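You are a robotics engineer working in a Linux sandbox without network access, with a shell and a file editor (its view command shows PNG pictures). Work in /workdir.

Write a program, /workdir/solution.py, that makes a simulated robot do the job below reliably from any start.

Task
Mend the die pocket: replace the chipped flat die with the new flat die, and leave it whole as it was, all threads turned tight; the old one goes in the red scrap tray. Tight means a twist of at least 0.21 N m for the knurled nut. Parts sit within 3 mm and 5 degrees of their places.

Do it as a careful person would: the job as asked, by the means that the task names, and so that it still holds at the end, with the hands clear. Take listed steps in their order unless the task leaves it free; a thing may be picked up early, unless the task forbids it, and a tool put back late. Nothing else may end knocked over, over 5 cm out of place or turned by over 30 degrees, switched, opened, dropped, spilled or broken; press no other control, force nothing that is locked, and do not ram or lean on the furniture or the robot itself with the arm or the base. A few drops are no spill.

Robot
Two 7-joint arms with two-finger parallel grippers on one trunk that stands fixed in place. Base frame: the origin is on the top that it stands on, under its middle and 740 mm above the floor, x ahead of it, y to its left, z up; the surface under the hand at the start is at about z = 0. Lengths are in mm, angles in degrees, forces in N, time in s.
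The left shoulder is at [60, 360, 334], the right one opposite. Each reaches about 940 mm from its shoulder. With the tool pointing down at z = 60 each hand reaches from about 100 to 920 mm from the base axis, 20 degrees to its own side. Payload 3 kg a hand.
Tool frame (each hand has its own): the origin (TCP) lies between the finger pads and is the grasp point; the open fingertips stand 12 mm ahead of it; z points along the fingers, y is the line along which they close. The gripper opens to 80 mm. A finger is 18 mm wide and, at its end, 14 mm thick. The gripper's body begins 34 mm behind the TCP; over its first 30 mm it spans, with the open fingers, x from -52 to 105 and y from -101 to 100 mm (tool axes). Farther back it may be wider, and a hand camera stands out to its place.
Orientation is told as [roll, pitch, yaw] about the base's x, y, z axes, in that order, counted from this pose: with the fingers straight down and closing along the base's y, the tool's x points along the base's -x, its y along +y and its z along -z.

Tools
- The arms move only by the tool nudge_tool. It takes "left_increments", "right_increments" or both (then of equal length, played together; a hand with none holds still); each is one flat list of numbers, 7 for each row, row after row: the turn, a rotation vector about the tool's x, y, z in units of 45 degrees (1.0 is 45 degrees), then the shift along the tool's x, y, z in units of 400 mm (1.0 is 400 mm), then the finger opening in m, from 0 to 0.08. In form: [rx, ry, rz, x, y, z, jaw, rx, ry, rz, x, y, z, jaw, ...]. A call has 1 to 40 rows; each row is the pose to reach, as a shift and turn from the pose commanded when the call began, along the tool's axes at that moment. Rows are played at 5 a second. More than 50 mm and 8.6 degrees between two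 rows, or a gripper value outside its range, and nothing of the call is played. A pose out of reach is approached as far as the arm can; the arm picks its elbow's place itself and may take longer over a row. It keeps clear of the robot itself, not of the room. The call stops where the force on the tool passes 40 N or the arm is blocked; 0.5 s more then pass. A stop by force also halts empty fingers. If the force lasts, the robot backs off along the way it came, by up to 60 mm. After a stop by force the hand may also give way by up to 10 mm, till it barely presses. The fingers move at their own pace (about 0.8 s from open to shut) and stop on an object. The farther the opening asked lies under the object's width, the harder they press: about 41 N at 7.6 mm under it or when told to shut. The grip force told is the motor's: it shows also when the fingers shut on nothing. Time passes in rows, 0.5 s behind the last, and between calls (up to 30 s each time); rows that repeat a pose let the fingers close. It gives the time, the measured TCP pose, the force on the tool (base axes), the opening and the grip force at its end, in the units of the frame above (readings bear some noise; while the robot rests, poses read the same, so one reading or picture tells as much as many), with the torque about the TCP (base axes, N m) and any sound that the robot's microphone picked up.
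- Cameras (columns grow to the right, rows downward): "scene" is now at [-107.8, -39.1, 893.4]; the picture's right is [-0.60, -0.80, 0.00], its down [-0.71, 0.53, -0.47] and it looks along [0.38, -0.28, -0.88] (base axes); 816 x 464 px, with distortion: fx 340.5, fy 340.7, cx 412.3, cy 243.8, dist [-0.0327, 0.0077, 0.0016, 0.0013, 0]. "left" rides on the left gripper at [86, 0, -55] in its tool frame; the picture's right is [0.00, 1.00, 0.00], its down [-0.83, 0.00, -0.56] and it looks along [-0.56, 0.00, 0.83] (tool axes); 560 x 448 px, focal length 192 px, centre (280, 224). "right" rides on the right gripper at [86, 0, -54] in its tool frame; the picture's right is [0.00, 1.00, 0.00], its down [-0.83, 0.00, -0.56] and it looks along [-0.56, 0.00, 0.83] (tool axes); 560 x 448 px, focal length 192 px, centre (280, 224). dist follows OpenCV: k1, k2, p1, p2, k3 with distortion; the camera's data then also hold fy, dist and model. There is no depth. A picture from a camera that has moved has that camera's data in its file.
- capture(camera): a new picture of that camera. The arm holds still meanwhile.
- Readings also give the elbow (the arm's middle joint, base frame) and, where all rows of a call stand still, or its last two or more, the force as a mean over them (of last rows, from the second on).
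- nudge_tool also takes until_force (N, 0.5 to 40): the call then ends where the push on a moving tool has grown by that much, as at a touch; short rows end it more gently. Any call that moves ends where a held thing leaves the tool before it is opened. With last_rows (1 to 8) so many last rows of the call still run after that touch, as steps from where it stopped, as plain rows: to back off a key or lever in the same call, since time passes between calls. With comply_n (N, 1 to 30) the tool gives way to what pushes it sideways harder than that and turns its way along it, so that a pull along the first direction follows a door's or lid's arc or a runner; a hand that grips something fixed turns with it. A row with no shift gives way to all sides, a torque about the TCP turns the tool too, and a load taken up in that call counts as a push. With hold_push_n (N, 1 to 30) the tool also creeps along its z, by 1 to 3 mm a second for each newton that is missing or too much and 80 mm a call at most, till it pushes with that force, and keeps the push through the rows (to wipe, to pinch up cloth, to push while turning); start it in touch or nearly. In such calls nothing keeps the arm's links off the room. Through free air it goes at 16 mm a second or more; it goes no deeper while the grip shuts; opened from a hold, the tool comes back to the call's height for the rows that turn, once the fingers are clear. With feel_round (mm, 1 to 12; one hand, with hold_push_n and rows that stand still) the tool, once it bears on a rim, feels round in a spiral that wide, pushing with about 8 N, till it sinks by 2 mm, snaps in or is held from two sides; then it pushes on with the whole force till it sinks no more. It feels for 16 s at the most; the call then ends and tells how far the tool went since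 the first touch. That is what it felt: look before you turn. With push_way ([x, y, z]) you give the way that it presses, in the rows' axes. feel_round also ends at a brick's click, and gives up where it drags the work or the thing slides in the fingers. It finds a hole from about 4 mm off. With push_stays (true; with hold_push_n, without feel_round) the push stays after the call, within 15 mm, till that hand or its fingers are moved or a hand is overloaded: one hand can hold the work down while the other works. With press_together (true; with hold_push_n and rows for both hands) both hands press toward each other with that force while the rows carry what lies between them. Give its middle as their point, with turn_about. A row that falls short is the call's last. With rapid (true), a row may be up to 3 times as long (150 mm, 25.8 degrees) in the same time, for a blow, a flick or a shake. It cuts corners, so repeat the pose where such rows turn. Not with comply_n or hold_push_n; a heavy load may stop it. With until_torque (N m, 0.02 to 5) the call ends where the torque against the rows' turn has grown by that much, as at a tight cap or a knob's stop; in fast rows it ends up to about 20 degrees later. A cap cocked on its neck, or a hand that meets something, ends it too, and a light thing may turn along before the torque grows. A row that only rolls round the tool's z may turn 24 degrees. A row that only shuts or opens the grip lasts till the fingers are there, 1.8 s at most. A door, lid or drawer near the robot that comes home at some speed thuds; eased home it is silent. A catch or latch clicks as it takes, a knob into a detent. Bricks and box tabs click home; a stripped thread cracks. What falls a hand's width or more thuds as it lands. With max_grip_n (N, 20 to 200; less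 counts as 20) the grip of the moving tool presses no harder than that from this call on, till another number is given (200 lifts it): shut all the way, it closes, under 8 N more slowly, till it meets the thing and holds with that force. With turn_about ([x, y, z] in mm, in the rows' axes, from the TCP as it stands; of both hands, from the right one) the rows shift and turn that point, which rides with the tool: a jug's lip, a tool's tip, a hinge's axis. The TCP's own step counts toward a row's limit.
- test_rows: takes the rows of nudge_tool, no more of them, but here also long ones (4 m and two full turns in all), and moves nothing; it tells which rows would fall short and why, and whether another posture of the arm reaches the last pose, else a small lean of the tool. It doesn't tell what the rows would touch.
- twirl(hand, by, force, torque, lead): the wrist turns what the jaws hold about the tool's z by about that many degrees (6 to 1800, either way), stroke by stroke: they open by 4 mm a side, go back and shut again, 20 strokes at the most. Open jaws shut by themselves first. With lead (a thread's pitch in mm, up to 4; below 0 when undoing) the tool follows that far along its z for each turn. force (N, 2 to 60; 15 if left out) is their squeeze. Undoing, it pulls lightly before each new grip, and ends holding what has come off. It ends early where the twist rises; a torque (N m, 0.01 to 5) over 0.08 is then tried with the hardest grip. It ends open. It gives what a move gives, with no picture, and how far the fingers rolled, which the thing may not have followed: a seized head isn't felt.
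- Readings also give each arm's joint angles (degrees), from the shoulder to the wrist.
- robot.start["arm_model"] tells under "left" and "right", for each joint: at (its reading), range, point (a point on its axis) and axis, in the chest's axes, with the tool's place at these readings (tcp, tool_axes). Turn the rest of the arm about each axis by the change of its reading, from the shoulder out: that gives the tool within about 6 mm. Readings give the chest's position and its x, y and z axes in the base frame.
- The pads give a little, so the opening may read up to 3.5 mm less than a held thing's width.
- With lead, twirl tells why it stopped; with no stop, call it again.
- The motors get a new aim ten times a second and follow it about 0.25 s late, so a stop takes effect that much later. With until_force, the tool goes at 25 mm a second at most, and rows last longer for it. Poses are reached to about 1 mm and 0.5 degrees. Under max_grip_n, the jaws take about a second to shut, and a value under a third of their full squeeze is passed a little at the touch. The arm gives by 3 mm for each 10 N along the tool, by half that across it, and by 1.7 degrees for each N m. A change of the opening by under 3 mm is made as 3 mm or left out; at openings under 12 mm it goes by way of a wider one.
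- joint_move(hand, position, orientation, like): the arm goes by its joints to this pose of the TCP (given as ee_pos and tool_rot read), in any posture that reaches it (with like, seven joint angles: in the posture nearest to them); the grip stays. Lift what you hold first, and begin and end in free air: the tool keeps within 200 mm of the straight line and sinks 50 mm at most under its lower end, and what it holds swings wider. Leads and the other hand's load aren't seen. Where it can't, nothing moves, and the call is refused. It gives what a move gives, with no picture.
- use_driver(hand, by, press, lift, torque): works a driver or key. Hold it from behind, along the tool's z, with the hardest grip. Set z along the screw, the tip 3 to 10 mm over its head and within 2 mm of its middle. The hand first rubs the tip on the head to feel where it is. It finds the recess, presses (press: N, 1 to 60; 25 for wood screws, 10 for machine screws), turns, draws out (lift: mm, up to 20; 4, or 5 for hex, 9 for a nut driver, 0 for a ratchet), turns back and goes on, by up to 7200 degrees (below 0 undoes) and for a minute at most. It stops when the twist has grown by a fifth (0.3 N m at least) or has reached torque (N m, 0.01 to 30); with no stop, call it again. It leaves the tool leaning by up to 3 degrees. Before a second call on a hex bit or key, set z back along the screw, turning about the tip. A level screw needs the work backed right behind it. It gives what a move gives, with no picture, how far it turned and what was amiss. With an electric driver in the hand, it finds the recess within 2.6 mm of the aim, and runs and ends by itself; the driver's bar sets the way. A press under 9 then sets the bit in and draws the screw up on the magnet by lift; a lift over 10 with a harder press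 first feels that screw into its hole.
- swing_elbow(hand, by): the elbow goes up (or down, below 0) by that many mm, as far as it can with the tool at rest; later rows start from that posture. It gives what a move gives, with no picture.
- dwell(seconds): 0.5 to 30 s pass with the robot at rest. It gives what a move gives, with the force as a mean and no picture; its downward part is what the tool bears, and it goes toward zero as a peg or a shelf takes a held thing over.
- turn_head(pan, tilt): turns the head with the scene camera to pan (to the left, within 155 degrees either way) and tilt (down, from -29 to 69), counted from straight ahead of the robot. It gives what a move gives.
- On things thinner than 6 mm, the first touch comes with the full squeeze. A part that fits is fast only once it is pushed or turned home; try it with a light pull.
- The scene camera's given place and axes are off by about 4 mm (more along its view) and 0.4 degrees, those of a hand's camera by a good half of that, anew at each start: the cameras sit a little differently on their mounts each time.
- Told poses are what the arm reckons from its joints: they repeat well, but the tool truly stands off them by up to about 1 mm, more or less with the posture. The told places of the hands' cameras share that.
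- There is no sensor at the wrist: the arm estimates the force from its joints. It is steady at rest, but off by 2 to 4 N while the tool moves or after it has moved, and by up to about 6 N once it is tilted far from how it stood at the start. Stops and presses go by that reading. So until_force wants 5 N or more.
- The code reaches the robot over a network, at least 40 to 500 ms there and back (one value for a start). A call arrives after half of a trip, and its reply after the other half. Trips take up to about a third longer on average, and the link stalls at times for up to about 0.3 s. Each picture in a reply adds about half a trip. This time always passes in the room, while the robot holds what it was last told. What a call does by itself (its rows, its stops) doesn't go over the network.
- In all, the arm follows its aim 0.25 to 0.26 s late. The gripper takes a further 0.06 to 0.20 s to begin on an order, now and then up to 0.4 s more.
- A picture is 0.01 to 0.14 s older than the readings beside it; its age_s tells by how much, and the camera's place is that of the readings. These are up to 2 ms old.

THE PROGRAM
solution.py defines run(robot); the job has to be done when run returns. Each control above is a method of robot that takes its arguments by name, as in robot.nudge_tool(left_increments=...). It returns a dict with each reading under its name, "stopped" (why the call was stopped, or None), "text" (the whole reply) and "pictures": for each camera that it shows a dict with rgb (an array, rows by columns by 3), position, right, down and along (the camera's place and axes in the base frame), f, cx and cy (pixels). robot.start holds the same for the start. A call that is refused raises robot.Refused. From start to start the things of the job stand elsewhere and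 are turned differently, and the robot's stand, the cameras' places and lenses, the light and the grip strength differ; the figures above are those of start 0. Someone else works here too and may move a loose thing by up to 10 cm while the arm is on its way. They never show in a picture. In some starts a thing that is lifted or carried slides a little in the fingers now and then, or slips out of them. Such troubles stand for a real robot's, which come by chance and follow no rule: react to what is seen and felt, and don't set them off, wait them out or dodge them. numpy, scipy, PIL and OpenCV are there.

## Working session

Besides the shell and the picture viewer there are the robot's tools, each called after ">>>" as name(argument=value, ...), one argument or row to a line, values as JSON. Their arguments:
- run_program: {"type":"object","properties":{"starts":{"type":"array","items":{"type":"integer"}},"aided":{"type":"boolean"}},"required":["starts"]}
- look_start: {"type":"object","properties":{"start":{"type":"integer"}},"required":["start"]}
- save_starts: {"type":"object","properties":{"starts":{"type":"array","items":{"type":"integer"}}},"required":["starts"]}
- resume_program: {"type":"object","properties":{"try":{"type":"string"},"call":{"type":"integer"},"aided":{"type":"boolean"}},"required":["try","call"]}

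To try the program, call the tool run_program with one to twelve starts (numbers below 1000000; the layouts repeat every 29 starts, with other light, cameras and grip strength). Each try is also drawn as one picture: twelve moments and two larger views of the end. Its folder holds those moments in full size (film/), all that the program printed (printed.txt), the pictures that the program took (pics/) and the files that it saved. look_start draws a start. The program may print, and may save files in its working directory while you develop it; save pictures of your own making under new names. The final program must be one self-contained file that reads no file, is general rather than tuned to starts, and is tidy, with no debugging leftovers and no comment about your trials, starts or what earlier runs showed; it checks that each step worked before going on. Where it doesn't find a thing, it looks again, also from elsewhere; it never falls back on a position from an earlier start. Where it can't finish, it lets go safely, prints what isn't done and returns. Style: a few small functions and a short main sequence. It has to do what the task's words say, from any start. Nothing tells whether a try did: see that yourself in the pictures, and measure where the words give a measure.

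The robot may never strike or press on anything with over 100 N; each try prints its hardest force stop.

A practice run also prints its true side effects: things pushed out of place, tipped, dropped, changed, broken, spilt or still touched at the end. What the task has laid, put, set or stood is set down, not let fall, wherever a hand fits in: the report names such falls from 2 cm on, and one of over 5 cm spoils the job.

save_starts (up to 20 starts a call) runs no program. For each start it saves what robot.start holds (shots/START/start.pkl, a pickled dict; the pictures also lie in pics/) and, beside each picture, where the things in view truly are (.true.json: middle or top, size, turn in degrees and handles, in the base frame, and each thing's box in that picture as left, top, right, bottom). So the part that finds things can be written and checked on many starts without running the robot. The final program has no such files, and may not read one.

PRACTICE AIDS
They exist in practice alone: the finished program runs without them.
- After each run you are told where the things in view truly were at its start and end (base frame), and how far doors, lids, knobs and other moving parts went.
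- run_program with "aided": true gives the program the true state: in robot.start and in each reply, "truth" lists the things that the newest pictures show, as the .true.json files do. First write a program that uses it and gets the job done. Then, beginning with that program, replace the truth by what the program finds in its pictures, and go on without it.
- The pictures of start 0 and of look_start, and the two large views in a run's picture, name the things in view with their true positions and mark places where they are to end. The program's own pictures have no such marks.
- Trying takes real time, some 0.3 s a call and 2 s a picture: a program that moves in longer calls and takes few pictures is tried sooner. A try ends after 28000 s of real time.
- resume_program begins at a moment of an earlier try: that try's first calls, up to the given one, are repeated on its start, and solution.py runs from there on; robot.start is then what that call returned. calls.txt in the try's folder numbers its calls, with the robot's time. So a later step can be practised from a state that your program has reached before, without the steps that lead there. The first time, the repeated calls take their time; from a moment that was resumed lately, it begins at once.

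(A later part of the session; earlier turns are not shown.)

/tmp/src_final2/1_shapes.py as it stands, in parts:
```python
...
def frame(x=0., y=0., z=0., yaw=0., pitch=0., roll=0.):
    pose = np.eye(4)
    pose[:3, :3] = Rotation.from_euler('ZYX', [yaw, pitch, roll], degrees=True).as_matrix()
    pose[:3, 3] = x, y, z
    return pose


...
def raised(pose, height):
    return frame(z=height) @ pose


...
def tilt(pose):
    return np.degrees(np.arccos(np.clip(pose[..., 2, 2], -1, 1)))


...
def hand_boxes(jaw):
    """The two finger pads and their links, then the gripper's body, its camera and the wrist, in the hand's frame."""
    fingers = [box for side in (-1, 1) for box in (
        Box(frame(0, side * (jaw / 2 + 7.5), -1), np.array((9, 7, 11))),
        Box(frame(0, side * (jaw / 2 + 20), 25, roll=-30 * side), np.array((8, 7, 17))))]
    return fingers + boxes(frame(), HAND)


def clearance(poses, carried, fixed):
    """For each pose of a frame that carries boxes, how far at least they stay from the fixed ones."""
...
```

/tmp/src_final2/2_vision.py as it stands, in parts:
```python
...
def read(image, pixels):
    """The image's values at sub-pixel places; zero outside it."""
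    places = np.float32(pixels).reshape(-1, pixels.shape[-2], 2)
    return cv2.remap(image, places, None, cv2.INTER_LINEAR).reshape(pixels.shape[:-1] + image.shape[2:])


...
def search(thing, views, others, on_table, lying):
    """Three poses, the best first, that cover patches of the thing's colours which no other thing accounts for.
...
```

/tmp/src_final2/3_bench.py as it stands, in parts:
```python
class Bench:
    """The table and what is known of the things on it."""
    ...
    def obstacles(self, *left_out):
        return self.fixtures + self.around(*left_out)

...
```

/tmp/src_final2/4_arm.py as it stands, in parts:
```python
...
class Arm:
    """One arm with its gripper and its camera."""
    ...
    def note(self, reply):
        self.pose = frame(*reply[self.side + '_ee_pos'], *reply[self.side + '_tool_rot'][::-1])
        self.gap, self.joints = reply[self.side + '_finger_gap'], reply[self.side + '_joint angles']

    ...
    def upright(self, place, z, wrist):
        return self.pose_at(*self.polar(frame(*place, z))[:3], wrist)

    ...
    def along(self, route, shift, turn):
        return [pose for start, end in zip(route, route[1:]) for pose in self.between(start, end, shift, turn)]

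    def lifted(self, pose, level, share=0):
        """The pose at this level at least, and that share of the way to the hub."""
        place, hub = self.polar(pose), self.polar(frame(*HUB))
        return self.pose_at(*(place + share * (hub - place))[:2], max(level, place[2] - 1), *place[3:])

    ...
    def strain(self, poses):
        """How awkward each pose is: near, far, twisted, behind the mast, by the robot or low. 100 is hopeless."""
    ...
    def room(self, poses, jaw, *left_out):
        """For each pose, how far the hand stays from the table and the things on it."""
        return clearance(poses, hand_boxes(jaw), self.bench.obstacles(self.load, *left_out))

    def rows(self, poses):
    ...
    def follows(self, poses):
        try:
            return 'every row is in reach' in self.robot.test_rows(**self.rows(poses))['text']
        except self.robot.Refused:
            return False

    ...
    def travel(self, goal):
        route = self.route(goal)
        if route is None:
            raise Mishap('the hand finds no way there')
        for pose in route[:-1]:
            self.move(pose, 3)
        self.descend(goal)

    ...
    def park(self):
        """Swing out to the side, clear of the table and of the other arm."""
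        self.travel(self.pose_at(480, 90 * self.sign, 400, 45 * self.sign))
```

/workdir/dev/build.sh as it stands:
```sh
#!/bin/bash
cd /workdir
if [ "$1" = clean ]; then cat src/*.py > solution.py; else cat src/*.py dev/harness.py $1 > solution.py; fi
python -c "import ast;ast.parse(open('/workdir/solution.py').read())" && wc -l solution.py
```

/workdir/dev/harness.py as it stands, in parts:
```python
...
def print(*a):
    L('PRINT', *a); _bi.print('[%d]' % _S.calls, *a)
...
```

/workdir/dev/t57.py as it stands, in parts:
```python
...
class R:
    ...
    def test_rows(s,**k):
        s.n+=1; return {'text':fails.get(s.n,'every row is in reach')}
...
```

```bash
cd /workdir && cat src/1*.py
```

```text
"""Mend the die pocket: nuts and clamps off, chipped die to the tray, new die in, clamps and nuts on.

Lengths are in mm and angles in degrees. Poses are 4 x 4 matrices in the base frame. A hand's frame
is its tool frame turned half round about y, so that a hand pointing down has its z axis up.
"""
from collections import namedtuple
from contextlib import suppress
from functools import partial
from itertools import chain, product

import cv2
import numpy as np
from scipy.ndimage import grey_closing
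from scipy.spatial.transform import Rotation


class Mishap(Exception):
    """A step did not work; it can be tried again after a fresh look."""


class GiveUp(Exception):
    """The job cannot be finished."""


# ---------------------------------------------------------------- geometry

def frame(x=0., y=0., z=0., yaw=0., pitch=0., roll=0.):
    pose = np.eye(4)
    pose[:3, :3] = Rotation.from_euler('ZYX', [yaw, pitch, roll], degrees=True).as_matrix()
    pose[:3, 3] = x, y, z
    return pose


def nudged(pose, step, axes=np.eye(3)):
    """The pose(s) shifted by step[:3] and turned about their origin by step[3:], both along axes."""
    out = np.array(pose)
    out[..., :3, :3] = Rotation.from_rotvec(step[..., 3:] @ axes.T, degrees=True).as_matrix() @ out[..., :3, :3]
    out[..., :3, 3] += step[..., :3] @ axes.T
    return out


def raised(pose, height):
    return frame(z=height) @ pose


def placed(pose, points):
    return points @ np.swapaxes(pose[..., :3, :3], -1, -2) + pose[..., None, :3, 3]


def relative(origin, pose):
    return np.linalg.inv(origin) @ pose


def apart(pose, other):
    """The distance across the table."""
    return np.linalg.norm((pose - other)[..., :2, 3], axis=-1)


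def tilt(pose):
    return np.degrees(np.arccos(np.clip(pose[..., 2, 2], -1, 1)))


def yaw_of(pose):
    return np.degrees(np.arctan2(pose[1, 0], pose[0, 0]))


def wrap(angle):
    return (angle + 180) % 360 - 180


def grid(*axes):
    return np.array(list(product(*axes)), float)


# ---------------------------------------------------------------- the things of the job

WOOD, BLUE, RED, YELLOW, GREY, DARK = 1, 2, 4, 8, 16, 32
METAL = GREY | DARK
CORNERS = grid((-1, 1), (-1, 1), (-1, 1))
FLIPS = [frame(), frame(yaw=180), frame(roll=180), frame(pitch=180)]
RESTS = [frame(), frame(roll=90), frame(pitch=90)]
QUARTERS = [frame(yaw=yaw) @ flip @ rest for rest in RESTS for flip in FLIPS for yaw in (0, 90)]
SPINS = [frame(yaw=yaw) for yaw in range(0, 360, 15)]

# A box or an upright cylinder. edges names the ones that show well: 'outline', 'top', 'level', 'all' or none.
Solid = namedtuple('Solid', 'centre size colours edges round', defaults=('', False))
Box = namedtuple('Box', 'pose half colours', defaults=(0,))
Mark = namedtuple('Mark', 'picture line least')     # at two pixels to the mm; its lines' width; the least match

POCKET = [Solid((0, 0, 0), (148.4, 90.6, 16), BLUE, 'outline')] + [
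    solid for side in (-1, 1) for solid in (
        Solid((33.2 * side, 24.1, 25), (28.2, 39.8, 34), METAL, 'top'),     # post
        Solid((53.4 * side, -10, 15.4), (11, 28, 14.8), METAL, 'top'),      # end stop
        Solid((33.1 * side, -21.5, 11.5), (23, 5.8, 7), METAL, 'top'),      # front lip
        Solid((33.1 * side, 16, 55), (8, 8, 26), METAL),                    # stud
        Solid((33.1 * side, 34, 47), (6, 6, 10), METAL))]                   # pin
TRAY = [Solid((0, 0, 0), (161, 100, 26), RED, 'outline')]                   # as its rounded rim makes it look
TRAY_WALLS = [Solid((0, 0, -11), (160, 100, 4), RED)] + [
    solid for side in (-1, 1) for solid in (Solid((77 * side, 0, 2), (6, 100, 30), RED),
                                            Solid((0, 47 * side, 2), (160, 6, 30), RED))]
OLD_DIE = [Solid((0, 0, 0), (90, 20, 34), METAL | RED, 'all')]
NEW_DIE = [Solid((0, 0, 0), (90, 20, 34), METAL, 'all')]
CLAMP = [Solid((0, 0, 0), (50.4, 26.4, 12), YELLOW, 'level'),
         Solid((-1, 0, 0), (8.3, 8.3, 12), METAL, 'all', True),             # hole for the stud
         Solid((17, 0, 0), (6.5, 6.5, 12), METAL, 'all', True)]             # hole for the pin
NUT = [Solid((0, 0, 0), (27.8, 27.8, 10), DARK, 'outline', True),
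       Solid((0, 0, -8), (15, 15, 6), DARK, '', True),                      # collar
       Solid((0, 0, -3), (8.5, 8.5, 16), METAL, 'all', True)]               # bore

STAND = [Solid((0, 0, 225), (80, 80, 450), METAL)] + [                      # the robot's mast and its arms' feet
    Solid((x, 360 * side, size[2] / 2), size, METAL) for side in (-1, 1)
    for x, size in ((60, (140, 90, 300)), (20, (190, 130, 300)), (-10, (165, 186, 15)))]
HAND = [Solid((5, 0, 40), (78, 202, 12), 0), Solid((9, 0, 80), (86, 202, 70), 0),       # the gripper's body
        Solid((-53, 0, 44), (44, 50, 20), 0), Solid((-68, 0, 84), (74, 50, 60), 0),     # its camera
        Solid((0, 0, 184), (96, 96, 140), 0)]                                           # the wrist

DIE_SEAT = frame(0, -6.8, 25)
CLAMP_SEATS = [frame(33.1 * side, 17.1, 48, yaw=90) for side in (-1, 1)]
NUT_SEATS = [frame(33.1 * side, 16.1, 65) for side in (-1, 1)]
THREAD, PITCH, TIGHT = 7.5, 1.25, 0.21      # a nut's travel and lead in mm, its least twist in N m
WHOLE = POCKET + [body._replace(centre=seat[:3, 3], size=abs(seat[:3, :3]) @ body.size)
                  for (body, *_), seats in ((OLD_DIE, [DIE_SEAT]), (CLAMP, CLAMP_SEATS), (NUT, NUT_SEATS))
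                  for seat in seats]


def edge_points(solid):
    """Rows of [point, normal of one face, normal of the other] along a solid's edges."""
    half, axes = np.divide(solid.size, 2), np.eye(3)
    if solid.round:
        turns = np.linspace(0, 2 * np.pi, int(1.6 * solid.size[0]), endpoint=False)
        rows = [(half * (out + cap), out, cap) for cap in (axes[2], -axes[2])
                for out in np.c_[np.cos(turns), np.sin(turns), 0 * turns]]
    else:
        rows = [(half * (a * axes[k - 1] + b * axes[k - 2]) + along * axes[k], a * axes[k - 1], b * axes[k - 2])
                for k, a, b in product(range(3), (-1, 1), (-1, 1))
                for along in np.linspace(3 - half[k], half[k] - 3, int(half[k] / 1.3))]
    return [(point + solid.centre, a, b) for point, a, b in rows
            if {'top': a[2] + b[2] > 0, 'level': a[2] + b[2] != 0}.get(solid.edges, True)]


class Thing:
    """A rigid thing. Its first solid is its body; twins are the turns that leave it as it was."""

    def __init__(self, name, solids, twins=FLIPS[:1], loose=True, walls=None, mark=None):
        self.name, self.solids, self.walls, self.twins = name, solids, walls or solids, np.array(twins)
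        self.half, self.colours, self.round = np.divide(solids[0].size, 2), solids[0].colours, solids[0].round
        self.loose = loose          # whether it is handled, and so may come to lie any way up
        self.mark = mark            # what its top face shows, which tells its ends apart
        self.seat = None            # its place on the pocket
        self.fell = False           # whether it came to where it is by a fall
        self.falls = 0              # how often it has slipped out of the fingers
        self.trail = []             # where it has been set down on the way to its goal
        self.host = self.offset = None
        rows = [(row, k, solid.edges != 'outline') for k, solid in enumerate(solids) if solid.edges
                for row in edge_points(solid)]
        self.edges, self.owners, self.creases = map(np.array, zip(*rows))

    @property
    def pose(self):
        if self.host is None:
            return self.offset
        return None if self.host.pose is None else self.host.pose @ self.offset

    def place(self, pose, host=None):
        """Note where it is, and which hand or thing it moves with."""
        self.host, self.offset = host, pose if host is None else relative(host.pose, pose)

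    def is_at(self, pose, distance, angle):
        misses = relative(pose, self.pose @ self.twins)
        angles = tilt(misses) if self.round else np.degrees(Rotation.from_matrix(misses[:, :3, :3]).magnitude())
        return np.linalg.norm(misses[0, :3, 3]) < distance and angles.min() < angle

    def depth(self, pose):
        """How far it reaches below its middle."""
        up = pose[..., 2, :3]
        spread = np.stack([np.hypot(up[..., 0], up[..., 1]), 0 * up[..., 1], up[..., 2]], -1) if self.round else up
        return np.max([abs(spread) @ solid.size / 2 - up @ solid.centre for solid in self.solids], axis=0)

    def upward(self, pose):
        """The direction, in its own frame, that will point up once it is let go like this on the table."""
        up = pose[2, :3]
        sides = np.array([(*up[:2], 0), (0, 0, up[2])]) if self.round else np.diag(up)
        side = sides[(np.linalg.norm(sides, axis=1) / self.half[-len(sides):]).argmax()]
        return side / np.linalg.norm(side)

    def tip(self, pose):
        """By what angle it will tip once it is let go like this."""
        return np.degrees(np.arccos(min(self.upward(pose) @ pose[2, :3], 1)))

    def turns_left(self, pose):
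        """How often it must be turned over in the hand to get it from there the right way up."""
        up = self.upward(pose)
        span = abs(np.cross(up, (0, 0, 1))) @ self.half     # the jaws close along the axis of the turn
        return 0 if (self.twins[:, 2, :3] @ up).max() > .9 else 1 if 0 < span < 30 else 2

    def rested(self, pose):
        axis = np.cross(pose[:3, :3] @ self.upward(pose), (0, 0, 1))
        pose = nudged(pose, np.r_[0, 0, 0, axis / (np.linalg.norm(axis) + 1e-9) * self.tip(pose)])
        return raised(pose, self.depth(pose) - pose[2, 3])


def boxes(pose, solids):
    return [Box(pose @ frame(*solid.centre), np.divide(solid.size, 2), solid.colours) for solid in solids]


def hand_boxes(jaw):
    """The two finger pads and their links, then the gripper's body, its camera and the wrist, in the hand's frame."""
    fingers = [box for side in (-1, 1) for box in (
        Box(frame(0, side * (jaw / 2 + 7.5), -1), np.array((9, 7, 11))),
        Box(frame(0, side * (jaw / 2 + 20), 25, roll=-30 * side), np.array((8, 7, 17))))]
    return fingers + boxes(frame(), HAND)


def clearance(poses, carried, fixed):
    """For each pose of a frame that carries boxes, how far at least they stay from the fixed ones."""
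    a, b = np.array([box.half for box in carried]), np.array([box.half for box in fixed])[:, None, None]
    between = (np.linalg.inv([box.pose for box in fixed])[:, None, None] @ np.reshape(poses, (-1, 1, 4, 4))
               @ np.array([box.pose for box in carried]))
    turn, shift = between[..., :3, :3], between[..., :3, 3]
    along_fixed = abs(shift) - b - (abs(turn) * a[:, None]).sum(-1)
    along_carried = abs((turn * shift[..., None]).sum(-2)) - a - (abs(turn) * b[..., None]).sum(-2)
    return np.maximum(along_fixed, along_carried).max(-1).min((0, 2))


def clamp_mark():
    x, y = np.meshgrid(np.arange(-23, 23.1, .5), np.arange(-8, 8.1, .5))
    return Mark(np.float32((np.hypot(x + 1, y) > 4.5) & (np.hypot(x - 17, y) > 3.7)), 6, .6)
```

```bash
cd /workdir && cat dev/harness.py && cat > dev/p_nook.py <<'EOF'
def _run(robot):
    bench = Bench(); bench.things = [bench.nuts[0]]; arms = [Arm(robot, s, bench) for s in ('left', 'right')]
    part = bench.nuts[0]; part.place(frame(37, -257, 14, 20, 0, 90))
    for a in arms: a.park()
    arm = arms[0]; arm.jaw = 0
    arm.travel(arm.upright((200, -170), 125, -45))
    for place in ((37, -257), (0, -250), (20, -180), (70, -275)):
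        part.place(frame(*place, 14, 20, 0, 90))
        cand = list(product(range(-180, 180, 15), (0, 15, 30, 45, -15, -30, -45), (0, 20, -20, 35, -35)))
        touches = np.array([frame(*place, 40, *a) for a in cand])
        rooms = arm.room(touches, 0, part)
        costs = arm.strain(touches) + tilt(touches) + 1000 * (rooms < 2)
        out = []
        order = np.argsort(costs)[:150]
        for n, k in enumerate(order):
            t = touches[k]
            if costs[k] < 900 and arm.follows(arm.along([arm.pose, arm.lifted(t, 125, .2), raised(t, 42), t], 250, 60)):
                out.append('%d:%s:%d' % (n, cand[k], costs[k]))
        print(place, 'min cost %d' % costs.min(), 'free', (costs < 900).sum(), 'ok', len(out), ' '.join(out[:30]).replace(', ', ','))
EOF
dev/build.sh dev/p_nook.py
```

```text
# ================= development harness =================
import pickle as _pk, time as _time, traceback as _tb, builtins as _bi
_log = open('log.txt', 'w')
_T0 = _time.time()
class _S: clock = 0; truth = []; calls = 0; views = 0; tests = 0; mishaps = 0
np.set_printoptions(suppress=True, precision=1, linewidth=200)
def L(*a):
    _log.write('%4d %5.0f ' % (_S.calls, _S.clock) + ' '.join(str(x) for x in a) + '\n'); _log.flush()
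def print(*a):
    L('PRINT', *a); _bi.print('[%d]' % _S.calls, *a)
def _fmt(T):
    e = Rotation.from_matrix(T[:3, :3] @ frame(pitch=1e-3)[:3, :3]).as_euler('ZYX', degrees=True)
    return '(%.1f %.1f %.1f | %.1f %.1f %.1f)' % (*T[:3, 3], *e)
_NAMES = {'die pocket': 'die pocket', 'scrap tray': 'scrap tray', 'new die': 'flat die', 'chipped die': 'chipped flat die', 'clamp': 'die clamp', 'nut': 'knurled nut'}
def _err(thing, T):
    c = [t for t in _S.truth if t['name'] == _NAMES[thing.name] and 'centre' in t]
    if not c: return ''
    t = min(c, key=lambda t: np.linalg.norm(T[:3, 3] - t['centre'])); p = np.array(t['centre'], float)
    if thing.name == 'die pocket': p[2] = 8
    if thing.name == 'scrap tray': p[2] = 13
    if thing.name == 'nut': p += 3 * T[:3, 2]
    y = wrap(yaw_of(T) - t['yaw'] - 90 * (thing.name == 'clamp'))
    return 'ERR %s yaw %s tilt %s' % (T[:3, 3] - p, '-' if thing.round else '%.1f' % y, t['tilt'])
class _Robot:
    def __init__(s, r): s._r = r; s.start = r.start; s.Refused = r.Refused
    def __getattr__(s, name):
        def call(**kw):
            _S.calls += 1
            try: r = getattr(s._r, name)(**kw)
            except s.Refused as e:
                L('REFUSED', name, e); raise
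            _S.clock = r.get('clock', _S.clock)
            if name == 'capture':
                _S.truth = r.get('truth', []); _S.pic = r['pictures'][kw['camera']]
            elif name == 'test_rows':
                _S.tests += 1
                if 'every row' not in r['text']: L('   test:', r['text'][:170].replace('\n', ' '))
            elif name == 'joint_move':
                L('   JOINT_MOVE', r[kw['hand'] + '_joint angles'], r['stopped'] or '')
            elif name == 'twirl':
                h = kw['hand']; L('   twirl', kw['by'], r[h + '_ee_pos'], r[h + '_tool_rot'], r['stopped'], [l for l in r['text'].split('\n') if 'rolled' in l or 'strokes' in l or 'sound' in l])
            elif name == 'nudge_tool':
                h = 'left' if 'left_increments' in kw else 'right'
                L('   move', h[0], len(kw[h + '_increments']) // 7, {k: v for k, v in kw.items() if 'incr' not in k} or '', r[h + '_ee_pos'], r[h + '_tool_rot'], 'F', r[h + '_wrist_force'], 'Mz', r[h + '_moment'][2], 'gap', r[h + '_finger_gap'], r[h + '_grasp_force'], 'J', ' '.join('%.0f' % q for q in r[h + '_joint angles']), r['stopped'] or '',
                  *[l for l in r['text'].split('\n') if 'sound' in l or 'reach' in l or 'feel' in l or 'felt' in l or 'sank' in l or 'touch' in l])
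            return r
        return call
_look = Arm.look
def look(self):
    v = _look(self); _S.views += 1; v.number = _S.views
    pic = dict(_S.pic); pic['rgb'] = cv2.imencode('.png', pic['rgb'], [cv2.IMWRITE_PNG_COMPRESSION, 1])[1] if SAVE_RGB else None
    with open('views.pkl', 'ab') as f:
        _pk.dump(dict(n=_S.views, call=_S.calls, pic=pic, camera=self.camera, hand=self.pose, gap=self.gap, truth=_S.truth, things=[t.pose for t in self.bench.things], mark=self.bench.new_die.mark and tuple(self.bench.new_die.mark), spots=self.bench.spots, side=self.side, ends=self.bench.ends), f)
    return v
SAVE_RGB = False
Arm.look = look
_fit = Bench.fit
def fit(self, thing, views, guesses, *a, **k):
    f = _fit(self, thing, views, guesses, *a, **k)
    L('  fit', thing.name, 'views', [getattr(v, 'number', 0) for v in views], 'q %.2f' % f.quality, _fmt(f.pose), 'moved', f.pose[:3, 3] - guesses[0][:3, 3], _err(thing, f.pose),
      'mount %s' % f.mount[:3, 3] if np.any(f.mount[:3, 3]) else '', 'hold ' + _fmt(relative(thing.host.pose, f.pose)) if isinstance(thing.host, Arm) else '')
    return f
Bench.fit = fit
def _wrap(cls, name):
    f = getattr(cls, name)
    def g(self, *a, **k):
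        L(name.upper(), *[getattr(x, 'name', None) or (_fmt(x) if getattr(x, 'shape', 0) == (4, 4) else getattr(getattr(x, 'host', 0), 'name', x)) for x in a])
        return f(self, *a, **k)
    setattr(cls, name, g)
_wrap(Arm, 'unwind') if 0 else None
for _n in ('overview', 'survey', 'find', 'choose_grip', 'approach', 'lift', 'put', 'back_off', 'unscrew', 'screw_on', 'withdraw', 'drag', 'inspect', 'return_tray', 'choose_shove'):
    if hasattr(Job, _n): _wrap(Job, _n)
_run = run
def run(robot):
    try: _run(_Robot(robot))
    except Exception:
        L(_tb.format_exc()); _bi.print(_tb.format_exc()[-700:])
    _bi.print('calls %d views %d tests %d clock %.0f wall %.0f cpu %.0f' % (_S.calls, _S.views, _S.tests, _S.clock, _time.time() - _T0, _time.process_time()))
1433 solution.py
```

>>> run_program(
  starts=[1],
  aided=true,
)

```text
start 1: the program ran to its end; ended at 118 s after 611 calls; force stops 0; side effects: none; picture: runs/067_start1/film.png
truly, at the start (base frame, mm): die pocket middle [317.0, -166.0, 37.0], turned -62.0 degrees; flat die middle [178.0, -145.0, 17.0], turned -66.0 degrees; die clamp middle [317.0, -129.0, 56.0], turned -62.0 degrees; die clamp middle [348.0, -187.0, 56.0], turned -62.0 degrees; knurled nut middle [316.0, -129.0, 70.0], turned -62.0 degrees; knurled nut middle [347.0, -188.0, 70.0], turned -62.0 degrees; chipped flat die middle [312.0, -169.0, 33.0], turned -62.0 degrees; red scrap tray top [350.0, 80.0, 4.0], turned -90.0 degrees; leaflet middle [551.0, -181.0, 133.0], turned -97.0 degrees; scrap tray middle [350.0, 80.0, 15.0], turned -90.0 degrees; job card middle [610.0, 270.0, 0.0], turned -103.0 degrees; leaflet middle [891.0, -170.0, 133.0], turned 90.0 degrees
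truly, at the end (base frame, mm): die pocket middle [317.0, -166.0, 37.0], turned -62.0 degrees; red scrap tray top [350.0, 80.0, 4.0], turned -90.0 degrees; scrap tray middle [350.0, 80.0, 15.0], turned -90.0 degrees; leaflet middle [551.0, -181.0, 133.0], turned -97.0 degrees
[161] (37, -257) min cost 195 free 359 ok 0 
[311] (0, -250) min cost 135 free 369 ok 0 
[461] (20, -180) min cost 39 free 436 ok 78 0:(-105,-15,-20):39 1:(-90,0,-20):41 2:(-75,0,-20):43 3:(-105,-30,-20):43 4:(-75,0,-35):44 5:(-90,-15,-35):44 6:(-90,-15,-20):45 7:(-60,0,-20):47 8:(-90,0,-35):49 9:(-120,-15,-20):51 10:(-105,0,-20):52 11:(-60,15,-20):53 12:(-60,0,-35):53 13:(-105,-15,-35):55 14:(-45,0,-20):56 15:(-75,-15,-20):56 16:(-120,-30,-20):58 17:(-120,-30,0):65 20:(-75,-15,-35):67 22:(-45,15,-20):68 23:(150,0,20):70 24:(-30,0,-20):70 26:(-120,-15,0):74 27:(-105,0,-35):75 28:(135,-15,35):75 30:(-45,0,-35):76 31:(-60,-15,-20):81 32:(-135,-15,0):81 33:(135,-15,20):83 34:(-90,-30,-20):83
[611] (70, -275) min cost 273 free 246 ok 0 
calls 611 views 0 tests 603 clock 36 wall 166 cpu 2
```

```bash
cd /workdir && dev/build.sh clean && cmp solution.py /tmp/final_v2.py; grep 'test:' runs/067_start1/log.txt | head -150 | cut -c18-200 | sed 's/[0-9]\+/N/g' | sort | uniq -c | sort -rn | head; grep 'test:' runs/067_start1/log.txt | head -12 | cut -c1-220; cat dev/p_self.py | head -40
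```

```text
1334 solution.py
     67 t: left hand would fall short: row N, N (row N: the arm would meet the robot's body; short by N.N mm and N.N degrees; no clear posture reaches the last pose from here)
     20 t: left hand would fall short: row N, N (row N: the arm would meet the other arm; short by N.N mm and N.N degrees; no clear posture reaches the last pose from here)
     19 t: left hand would fall short: row N, N, N (row N: the arm would meet the other arm; short by N.N mm and N.N degrees; no clear posture reaches the last pose from here)
     16 t: left hand would fall short: row N, N, N, N (row N: the arm would meet the other arm; short by N.N mm and N.N degrees; no clear posture reaches the last pose from here)
     11 t: left hand would fall short: row N, N, N (row N: the arm would meet the robot's body; short by N.N mm and N.N degrees; no clear posture reaches the last pose from here)
     10 t: left hand would fall short: row N, N, N, N, N (row N: the arm would meet the other arm; short by N.N mm and N.N degrees; no clear posture reaches the last pose from here)
      4 t: left hand would fall short: row N, N, N, N (row N: the arm would meet the robot's body; short by N.N mm and N.N degrees; no clear posture reaches the last pose from her
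      2 t: left hand would fall short: row N, N, N, N, N, N, N (row N: the arm would meet the other arm; short by N.N mm and N.N degrees; no clear posture reaches the last pose from
      1 t: left hand would fall short: row N, N, N, N, N (row N: the arm would meet the other arm; short by N.N mm and N.N degrees; no clear posture reaches the last pose from here
  12    36    test: left hand would fall short: row 4, 5 (row 4: the arm would meet the robot's body; short by 43.0 mm and 3.0 degrees; no clear posture reaches the last pose from here)
  13    36    test: left hand would fall short: row 3, 4 (row 3: the arm would meet the robot's body; short by 40.0 mm and 3.0 degrees; no clear posture reaches the last pose from here)
  14    36    test: left hand would fall short: row 4, 5 (row 4: the arm would meet the robot's body; short by 32.0 mm and 2.0 degrees; no clear posture reaches the last pose from here)
  15    36    test: left hand would fall short: row 3, 4 (row 3: the arm would meet the robot's body; short by 30.0 mm and 2.0 degrees; no clear posture reaches the last pose from here)
  16    36    test: left hand would fall short: row 4, 5 (row 4: the arm would meet the robot's body; short by 69.0 mm and 6.0 degrees; no clear posture reaches the last pose from here)
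  17    36    test: left hand would fall short: row 4, 5 (row 4: the arm would meet the robot's body; short by 42.0 mm and 3.0 degrees; no clear posture reaches the last pose from here)
  18    36    test: left hand would fall short: row 3, 4 (row 3: the arm would meet the robot's body; short by 39.0 mm and 3.0 degrees; no clear posture reaches the last pose from here)
  19    36    test: left hand would fall short: row 3, 4 (row 3: the arm would meet the robot's body; short by 35.0 mm and 3.0 degrees; no clear posture reaches the last pose from here)
  20    36    test: left hand would fall short: row 3, 4 (row 3: the arm would meet the robot's body; short by 35.0 mm and 3.0 degrees; no clear posture reaches the last pose from here)
  21    36    test: left hand would fall short: row 4, 5 (row 4: the arm would meet the robot's body; short by 69.0 mm and 6.0 degrees; no clear posture reaches the last pose from here)
  22    36    test: left hand would fall short: row 4, 5 (row 4: the arm would meet the robot's body; short by 77.0 mm and 5.0 degrees; no clear posture reaches the last pose from here)
  23    36    test: left hand would fall short: row 3, 4 (row 3: the arm would meet the robot's body; short by 53.0 mm and 5.0 degrees; no clear posture reaches the last pose from here)
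def _run(robot):
    job = Job(robot); left, arm = job.arms
    left.park(); arm.park(); arm.jaw = 28
    out = []
    for target, bearing in (((60, 360), -80), ((60, 360), -40), ((0, 0), 35)):
        u = np.array([np.cos(np.radians(bearing)), np.sin(np.radians(bearing))])
        for pitch, z in ((0, 30), (25, 35), (-25, 35)):
            for wrist in range(-150, 151, 37):
                a = arm.upright(target + u * 215, z, wrist) @ frame(pitch=pitch)
                b = a.copy(); b[:2, 3] = target + u * 65
                try:
                    arm.move(raised(arm.pose, 125 - arm.pose[2, 3])) if arm.pose[2, 3] < 120 else 0
                    arm.move(raised(a, 90)); arm.move(a)
                except Mishap as m:
                    L('NOSTART', target, bearing, pitch, wrist, m); continue
                poses = [a + (b - a) * k / 10 for k in range(1, 11)]
                t = robot.test_rows(**arm.rows(poses))['text']
                r = robot.nudge_tool(**arm.rows(poses)); arm.note(r)
                L('RES', target, bearing, pitch, wrist, _fmt(arm.pose), 'dist %.0f' % np.linalg.norm(arm.pose[:2, 3] - target), '|T', t[:150].replace('\n', ' '), '|X', [l for l in r['text'].split('\n') if 'reach' in l], r['stopped'])
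                out.append((target, bearing, pitch, wrist, arm.pose, t, r['text']))
                try: arm.move(a)
                except Mishap as m: L('NOBACK', m)
    _pk.dump(out, open('self.pkl', 'wb'))
```

```bash
cd /workdir && sed -n 1,175p runs/066_start7048/calls.txt | awk '{printf "%s:%s:%s ", $1,$2,substr($4,1,4)}'; ls runs/066_start7048/pics | head -60
```

```text
1:0.1:test 2:1.1:nudg 3:6.8:nudg 4:9.5:nudg 5:9.6:test 6:10.7:nudg 7:15.1:nudg 8:16.2:turn 9:16.4:capt 10:17.4:test 11:17.5:test 12:23.9:nudg 13:28.3:nudg 14:39.9:nudg 15:40.0:capt 16:40.2:test 17:40.3:test 18:43.5:nudg 19:43.6:capt 20:43.8:test 21:44.0:test 22:47.9:nudg 23:48.0:capt 24:48.2:test 25:48.4:test 26:51.6:nudg 27:51.7:capt 28:52.3:test 29:52.4:test 30:53.8:nudg 31:54.0:capt 32:54.1:test 33:54.5:test 34:57.7:nudg 35:57.8:capt 36:58.0:test 37:58.1:test 38:61.3:nudg 39:61.4:capt 40:61.6:test 41:61.8:test 42:65.0:nudg 43:65.1:capt 44:68.6:test 45:68.8:test 46:71.2:nudg 47:71.3:capt 48:71.5:test 49:71.6:test 50:74.8:nudg 51:74.9:capt 52:75.2:test 53:75.3:test 54:78.5:nudg 55:78.6:capt 56:78.8:test 57:78.9:test 58:82.1:nudg 59:82.3:capt 60:82.8:test 61:82.9:test 62:84.9:nudg 63:85.8:nudg 64:85.9:capt 65:86.8:nudg 66:89.3:nudg 67:89.4:capt 68:92.0:nudg 69:94.8:nudg 70:97.4:nudg 71:100.5:nudg 72:103.1:nudg 73:105.9:nudg 74:108.6:nudg 75:111.4:nudg 76:112.2:nudg 77:115.0:nudg 78:117.9:nudg 79:120.5:nudg 80:123.4:nudg 81:125.8:nudg 82:128.6:nudg 83:131.0:nudg 84:134.1:nudg 85:134.9:nudg 86:137.5:nudg 87:140.4:nudg 88:143.0:nudg 89:145.8:nudg 90:148.4:nudg 91:151.3:nudg 92:153.7:nudg 93:156.5:nudg 94:159.2:nudg 95:162.0:nudg 96:162.8:nudg 97:165.3:nudg 98:167.8:nudg 99:170.2:nudg 100:172.6:nudg 101:174.0:nudg 102:176.3:nudg 103:176.4:capt 104:176.8:test 105:176.9:test 106:179.0:nudg 107:179.1:test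 108:180.5:nudg 109:180.6:capt 110:180.8:test 111:181.0:test 112:183.8:nudg 113:183.9:capt 114:184.2:test 115:184.3:test 116:187.6:nudg 117:187.7:capt 118:187.9:test 119:188.0:test 120:191.3:nudg 121:191.4:capt 122:191.6:test 123:191.7:test 124:195.0:nudg 125:195.1:capt 126:205.7:test 127:207.8:nudg 128:213.4:nudg 129:215.7:nudg 130:216.0:test 131:217.1:turn 132:217.2:capt 133:217.7:test 134:217.8:test 135:224.2:nudg 136:229.6:nudg 137:241.2:nudg 138:241.3:capt 139:241.5:test 140:241.6:test 141:244.8:nudg 142:245.2:capt 143:245.4:test 144:245.5:test 145:248.7:nudg 146:248.8:capt 147:249.0:test 148:249.2:test 149:252.5:nudg 150:252.6:capt 151:257.5:test 152:257.6:test 153:259.4:nudg 154:262.0:nudg 155:262.1:capt 156:262.3:test 157:262.5:test 158:263.5:nudg 159:266.7:nudg 160:269.3:nudg 161:269.4:capt 162:269.7:test 163:269.8:test 164:269.9:test 165:270.1:test 166:270.2:test 167:270.3:test 168:272.1:nudg 169:275.3:nudg 170:275.4:capt 171:275.6:test 172:275.8:test 173:279.2:nudg 174:281.8:nudg 175:281.9:capt 000_left.json
000_left.png
000_right.json
000_right.png
000_scene.json
000_scene.png
011_scene.json
011_scene.png
019_left.json
019_left.png
023_left.json
023_left.png
028_left.json
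028_left.png
032_left.json
032_left.png
037_left.json
037_left.png
041_left.json
041_left.png
046_left.json
046_left.png
050_left.json
050_left.png
055_left.json
055_left.png
060_left.json
060_left.png
064_left.json
064_left.png
069_left.json
069_left.png
074_left.json
074_left.png
078_left.json
078_left.png
125_left.json
125_left.png
131_left.json
131_left.png
136_left.json
136_left.png
140_left.json
140_left.png
144_left.json
144_left.png
149_left.json
149_left.png
158_scene.json
158_scene.png
165_left.json
165_left.png
170_left.json
170_left.png
174_left.json
174_left.png
178_left.json
178_left.png
184_left.json
184_left.png
```

```bash
cd /workdir && cat > dev/t_slip.py <<'EOF'
import glob, re, sys
import numpy as np
for f in sorted(glob.glob('runs/*/log.txt')):
    lines = open(f).read().split('\n')
    for i, l in enumerate(lines):
        if 'PRINT' in l and 'nut slipped' in l:
            mv = [k for k in range(i) if '   move' in lines[k]][-2:]
            ph = [k for k in range(i) if re.search(r' (LIFT|PUT) ', lines[k])][-1]
            nm = sum('   move' in lines[k] for k in range(ph, i))
            p = [re.search(r'\[([^\]]*)\]', lines[k].split('}')[-1]).group(1) for k in mv]
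            nxt = next((lines[k] for k in range(i, len(lines)) if re.search(r' (APPROACH|UNSCREW|DRAG|CHOOSE_GRIP) ', lines[k])), '')
            j = lines.index(nxt) if nxt else len(lines)
            fits = [lines[k] for k in range(i, j) if 'fit nut' in lines[k]]
            best = max(fits, key=lambda s: float(re.search(r'q (-?[\d.]+)', s).group(1))) if fits else ''
            m = re.search(r'q (\S+) \((\S+) (\S+) (\S+) \|.*tilt (\S+)', best)
            print(f[5:-8], lines[ph].split()[2], nm, p[0], '->', p[1], '|', m.groups() if m else None)
EOF
python dev/t_slip.py
```

```text
018_start3 LIFT 2 339.4, -118.3, 82.9 -> 339.8, -118.6, 121.7 | ('1.00', '341.2', '-28.8', '11.0', '0')
019_start3 PUT 3 189.0, 118.9, 55.1 -> 190.2, 120.6, 56.5 | ('1.00', '189.7', '119.6', '11.0', '0')
022_start1 PUT 5 490.5, 180.6, 239.9 -> 489.9, 179.8, 89.8 | ('0.97', '489.9', '179.8', '11.0', '0')
032_start63 PUT 1 294.8, -79.8, 125.4 -> 430.1, -270.8, 124.7 | ('0.99', '432.4', '-275.4', '11.0', '0')
035_start39 PUT 2 275.9, 54.3, 134.5 -> 275.9, 54.3, 134.5 | ('0.98', '276.5', '9.7', '5.0', '180')
035_start39 PUT 2 316.8, -27.2, 135.7 -> 316.8, -27.2, 135.7 | ('0.83', '323.9', '11.5', '13.9', '90')
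035_start42 PUT 3 302.2, -38.8, 135.2 -> 302.2, -38.8, 135.2 | ('0.95', '361.6', '-13.1', '5.0', '180')
035_start45 PUT 2 367.7, 121.4, 134.1 -> 367.8, 121.4, 134.1 | ('1.00', '354.2', '123.9', '11.0', '0')
035_start54 PUT 2 232.1, 35.2, 135.0 -> 232.1, 35.2, 135.0 | ('0.95', '172.5', '-40.0', '11.0', '0')
035_start56 PUT 3 357.7, -288.8, 135.6 -> 357.7, -288.8, 135.6 | ('0.94', '395.9', '-192.5', '11.0', '0')
035_start61 PUT 2 400.8, -389.6, 134.5 -> 400.8, -389.6, 134.6 | ('1.00', '403.8', '-371.5', '11.0', '0')
035_start80 PUT 2 252.5, -24.4, 135.4 -> 252.5, -24.4, 135.5 | ('1.00', '252.2', '-28.1', '11.0', '0')
036_start14 PUT 2 342.0, -150.4, 135.5 -> 342.0, -150.4, 135.5 | ('0.89', '449.1', '-184.4', '5.0', '180')
036_start18 PUT 2 323.8, -52.9, 135.5 -> 323.8, -52.9, 135.5 | ('1.00', '323.8', '-46.6', '11.0', '0')
036_start18 PUT 1 324.2, -47.2, 56.8 -> 324.6, -46.8, 127.4 | ('0.89', '341.8', '-16.0', '13.9', '90')
036_start24 PUT 2 254.2, -46.4, 135.7 -> 254.2, -46.4, 135.7 | ('0.96', '321.7', '-87.9', '11.0', '0')
036_start5 PUT 2 364.1, -51.1, 136.2 -> 364.1, -51.1, 136.2 | ('0.69', '2.3', '-211.3', '34.5', '0')
036_start54 PUT 5 479.6, 283.4, 249.7 -> 479.6, 283.4, 249.7 | ('0.93', '412.2', '169.7', '5.0', '180')
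036_start62 PUT 4 309.2, -300.6, 56.7 -> 309.1, -302.6, 27.9 | ('1.00', '312.9', '-301.1', '11.0', '0')
036_start62 PUT 1 309.8, -209.9, 56.7 -> 310.0, -209.3, 125.6 | ('0.96', '311.3', '-211.3', '11.0', '0')
036_start62 PUT 3 219.0, -66.4, 136.3 -> 219.1, -66.4, 136.3 | ('0.91', '320.2', '-106.6', '5.0', '180')
036_start8 PUT 2 288.0, -120.7, 135.6 -> 288.0, -120.7, 135.6 | ('0.57', '244.3', '-120.4', '34.8', '0')
038_start33 PUT 1 154.5, -84.1, 125.2 -> 310.2, -300.0, 124.8 | ('0.99', '305.6', '-295.5', '11.0', '0')
038_start33 PUT 1 309.6, -208.8, 57.0 -> 309.3, -208.7, 126.9 | ('1.00', '308.9', '-209.5', '11.0', '0')
038_start40 PUT 2 286.7, -126.2, 135.8 -> 286.7, -126.2, 135.8 | ('0.97', '678.0', '-396.0', '20.1', '0')
038_start46 PUT 2 454.9, -211.9, 135.0 -> 454.9, -211.9, 135.0 | ('0.99', '368.4', '-126.7', '5.0', '180')
038_start46 PUT 3 451.3, -62.7, 136.9 -> 451.3, -62.7, 136.9 | ('0.96', '427.8', '-4.9', '11.0', '0')
038_start46 PUT 3 340.6, 208.9, 125.6 -> 341.3, 209.4, 86.6 | ('0.97', '341.3', '209.4', '5.0', '180')
038_start54 PUT 2 208.3, 34.4, 134.9 -> 208.3, 34.4, 134.9 | ('0.99', '127.3', '-69.8', '5.0', '180')
038_start54 PUT 1 127.0, -68.9, 55.3 -> 126.9, -68.2, 64.3 | ('0.98', '126.9', '-70.3', '5.0', '180')
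038_start54 PUT 1 126.8, -70.6, 55.1 -> 125.9, -70.0, 125.1 | ('0.97', '177.0', '-39.9', '11.0', '0')
038_start54 PUT 1 177.3, -40.0, 57.0 -> 176.9, -39.3, 124.4 | ('1.00', '177.2', '-38.0', '11.0', '0')
038_start57 PUT 4 408.0, 296.6, 126.5 -> 408.0, 296.6, 126.5 | ('1.00', '408.0', '300.2', '11.0', '0')
038_start57 PUT 3 315.1, 26.8, 133.6 -> 315.1, 26.8, 133.6 | ('0.96', '343.6', '-59.9', '11.0', '0')
038_start8 PUT 2 384.3, -226.1, 134.4 -> 384.3, -226.1, 134.4 | ('1.00', '376.8', '-218.0', '11.0', '0')
044_start215 PUT 4 189.6, 60.2, 57.7 -> 189.1, 59.8, 41.5 | ('0.98', '190.4', '59.9', '11.1', '0')
044_start218 PUT 1 343.1, -50.3, 125.2 -> 310.4, -271.1, 126.2 | ('0.99', '309.0', '-280.1', '11.0', '0')
048_start289 PUT 1 309.9, -239.9, 57.2 -> 310.0, -240.0, 125.6 | ('0.87', '373.9', '-288.0', '5.0', '180')
048_start7017 PUT 4 309.7, -149.7, 55.8 -> 309.9, -149.5, 33.4 | ('1.00', '310.9', '-150.8', '11.0', '0')
057_start376 PUT 1 310.4, -149.5, 57.1 -> 310.4, -148.5, 127.3 | ('0.98', '309.6', '-146.5', '11.0', '0')
```

```bash
cd /workdir && cat dev/p_elbow.py; grep -l 'swing_elbow' runs/*/calls.txt | head -20; for d in runs/05[5-9]* runs/06[0-4]*; do if grep -q 'ELB\|elbow' $d/printed.txt 2>/dev/null; then echo $d; cat $d/printed.txt | cut -c1-400 | head -20; fi; done
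```

```text
def _run(robot):
    bench = Bench(); bench.things = []; arm = Arm(robot, 'left', bench); arm.jaw = 0
    def say(t): print(t[:90], _fmt(arm.pose), np.round(arm.joints))
    yaw = round((yaw_of(arm.pose) - 7) / 15) * 15
    touch = frame(33, -228.5, 46, yaw, -30, round(arm.polar(arm.pose)[5] / 20) * 20)
    say('start')
    try:
        arm.play(arm.between(arm.pose, raised(touch, HOVER), 6, 2), until_force=10); say('hover')
        arm.play(arm.between(arm.pose, raised(touch, 4), 6, 2), until_force=10); say('low')
    except Mishap as e: say(str(e))
runs/030_start28/calls.txt
runs/031_start28/calls.txt
runs/031_start57/calls.txt
runs/032_start115/calls.txt
runs/035_start52/calls.txt
runs/036_start24/calls.txt
runs/038_start51/calls.txt
runs/038_start57/calls.txt
runs/039_start115/calls.txt
runs/040_start57/calls.txt
runs/045_start231/calls.txt
runs/048_start289/calls.txt
runs/052_start7017/calls.txt
runs/057_start289/calls.txt
runs/057_start347/calls.txt
runs/057_start376/calls.txt
runs/057_start434/calls.txt
runs/057_start7017/calls.txt
runs/058_start289/calls.txt
runs/059_start289/calls.txt
```

```bash
cd /workdir && python - <<'EOF'
import pickle,glob
f=sorted(glob.glob('shots/*/start.pkl'))[0]
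s=pickle.load(open(f,'rb'))
import pprint
pprint.pprint(s['arm_model'],width=200)
EOF
```

```text
{'left': {'at': [23.13, 12.88, 4.25, 104.39, -0.95, 62.76, 27.91],
          'axis': [[0.0, 0.0, -1.0], [0.3929, 0.9196, 0.0], [-0.205, 0.0876, -0.9748], [0.4582, 0.8887, -0.0165], [-0.7868, 0.4142, 0.4576], [0.465, 0.8853, -0.0017], [0.0007, 0.0016, 1.0]],
          'point': [[60.0, 360.0, 0.0], [60.0, 360.0, 0.0], [124.8, 332.3, 308.1], [196.1, 295.2, 289.7], [532.4, 119.9, 187.4], [532.4, 119.9, 187.4], [610.2, 78.8, 80.4]],
          'range': [[-164.0, 164.0], [-99.0, 99.0], [-164.0, 164.0], [6.0, 174.0], [-164.0, 164.0], [-33.0, 179.0], [-209.0, 119.0]],
          'slides': [False, False, False, False, False, False, False],
          'tcp': [610.1, 78.7, -19.6],
          'tool_axes': [[-1.0, -0.0034, 0.0007], [-0.0034, 1.0, -0.0016], [-0.0007, -0.0016, -1.0]]},
 'right': {'at': [-13.82, -14.38, 0.79, 142.9, 0.23, 51.45, -13.24],
           'axis': [[0.0, 0.0, 1.0], [0.2389, 0.971, 0.0], [-0.2411, 0.0593, 0.9687], [0.2259, 0.9741, -0.0034], [0.7617, -0.1788, -0.6227], [0.2284, 0.9736, -0.0003], [0.0006, -0.0004, -1.0]],
           'point': [[60.0, -360.0, 0.0], [60.0, -360.0, 0.0], [-16.2, -341.3, 306.1], [61.7, -359.2, 326.6], [404.3, -439.3, 152.0], [404.3, -439.3, 152.0], [490.0, -459.4, 45.1]],
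           'range': [[-164.0, 164.0], [-99.0, 99.0], [-164.0, 164.0], [6.0, 174.0], [-164.0, 164.0], [-33.0, 179.0], [-209.0, 119.0]],
           'slides': [False, False, False, False, False, False, False],
           'tcp': [490.1, -459.5, -54.9],
           'tool_axes': [[-1.0, -0.0007, -0.0006], [-0.0007, 1.0, -0.0004], [0.0006, -0.0004, -1.0]]}}
```

```bash
cd /workdir && python - <<'EOF'
import re
L=[l for l in open('runs/067_start1/log.txt') if 'test:' in l]
for lo,hi in ((12,161),(162,311),(462,611)):
    r=[]
    for l in L:
        n=int(l.split()[0])
        m=re.search(r'short: (row [\d, ]+) \(row (\d+): the arm would meet the (\S+ \S+); short by ([\d.]+)',l)
        if lo<=n<=hi and m: r.append((float(m.group(4)),n-lo,m.group(1),m.group(3)))
    r.sort(); print(lo,len(r),r[:14])
EOF
```

```text
12 150 [(3.0, 36, 'row 3, 4, 5', 'other arm'), (3.0, 62, 'row 1, 2, 3, 4', 'other arm'), (3.0, 75, 'row 2, 3, 4, 5', 'other arm'), (3.0, 98, 'row 2, 3, 4', 'other arm'), (3.0, 106, 'row 1, 2, 3, 4, 5', 'other arm'), (3.0, 122, 'row 1, 2, 3, 4, 5', 'other arm'), (3.0, 130, 'row 1, 2, 3, 4, 5, 6, 7', 'other arm'), (4.0, 136, 'row 1, 2, 3, 4, 5, 6, 7', 'other arm'), (5.0, 23, 'row 3, 4, 5', "robot's body"), (5.0, 61, 'row 1, 2, 3, 4, 5', 'other arm'), (5.0, 99, 'row 1, 2, 3, 4, 5', 'other arm'), (6.0, 66, 'row 3, 4, 5', "robot's body"), (6.0, 86, 'row 1, 2, 3, 4, 5', 'other arm'), (6.0, 97, 'row 1, 2, 3, 4, 5', 'other arm')]
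162 150 [(3.0, 63, 'row 3, 4', "robot's body"), (4.0, 52, 'row 3, 4, 5', 'other arm'), (4.0, 91, 'row 3, 4, 5', 'other arm'), (5.0, 75, 'row 1, 2, 3, 4, 5', "robot's body"), (5.0, 81, 'row 1, 2, 3, 4, 5', 'other arm'), (6.0, 83, 'row 1, 2, 3, 4, 5', "robot's body"), (6.0, 88, 'row 1, 2, 3, 4, 5', 'other arm'), (6.0, 100, 'row 1, 2, 3, 4, 5', 'other arm'), (6.0, 136, 'row 1, 2, 3, 4, 5', 'other arm'), (6.0, 138, 'row 1, 2, 3, 4, 5', "robot's body"), (7.0, 31, 'row 1, 2, 3, 4', 'other arm'), (7.0, 40, 'row 4, 5, 6', "robot's body"), (7.0, 89, 'row 1, 2, 3, 4, 5', 'other arm'), (7.0, 110, 'row 4, 5, 6', "robot's body")]
462 150 [(2.0, 83, 'row 1, 2, 3, 4, 5, 6', 'other arm'), (2.0, 136, 'row 1, 2, 3, 4, 5', 'other arm'), (3.0, 74, 'row 1, 2, 3, 4, 5, 6', 'other arm'), (3.0, 127, 'row 1, 2, 3, 4, 5, 6', 'other arm'), (3.0, 132, 'row 1, 2, 3, 4, 5, 6', 'other arm'), (4.0, 64, 'row 1, 2, 3, 4, 5', 'other arm'), (4.0, 96, 'row 1, 2, 3, 4, 5', 'other arm'), (4.0, 113, 'row 1, 2, 3, 4, 5', 'other arm'), (4.0, 125, 'row 1, 2, 3, 4, 5', 'other arm'), (5.0, 56, 'row 1, 2, 3, 4', 'other arm'), (5.0, 67, 'row 1, 2, 3, 4, 5', 'other arm'), (6.0, 33, 'row 4, 5, 6', "robot's body"), (6.0, 84, 'row 1, 2, 3, 4, 5', 'other arm'), (6.0, 98, 'row 4, 5, 6', "robot's body")]
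```

```bash
cd /workdir && cat > dev/p_nook2.py <<'EOF'
import re
def _run(robot):
    bench = Bench(); bench.things = []; arms = [Arm(robot, s, bench) for s in ('left', 'right')]
    for a in arms: a.park()
    arm = arms[0]; arm.jaw = 0
    for swing in (0, -120, -120):
        arm.travel(frame(150, -150, 125, -90))
        if swing: arm.note(robot.swing_elbow(hand='left', by=swing))
        res = []
        for ang in product((-135, -120, -105, -90, -75, -60, -45, 45, 60, 75, 90, 105, 120, 135, 150), (-45, -30, -15, 0, 15, 30, 45), (-45, -25, 0, 25, 45)):
            touches = [frame(37 + .3 * (y + 257), y, 40, *ang) for y in range(-177, -288, -10)]
            if clearance(touches[8], hand_boxes(0), bench.obstacles())[0] < 0 or arm.strain(touches[0])[0] > 130: continue
            lead = arm.along([arm.pose, raised(touches[0], 42), touches[0]], 250, 60)[:-1]
            try: t = robot.test_rows(**arm.rows(lead + touches))['text']
            except robot.Refused: continue
            m = re.search(r'\(row (\d+): ([^;]*)', t)
            k = int(m.group(1)) - 1 - len(lead) if m else 12
            res.append((k, ang, m.group(2)[-10:] if m else ''))
        res.sort(key=lambda r: -r[0])
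        print(swing, np.round(arm.joints), len(res), ' '.join('%d:%s:%s' % (-167 - 10 * k, a, w) for k, a, w in res[:14]).replace(', ', ','))
EOF
dev/build.sh dev/p_nook2.py
```

```text
1434 solution.py
```

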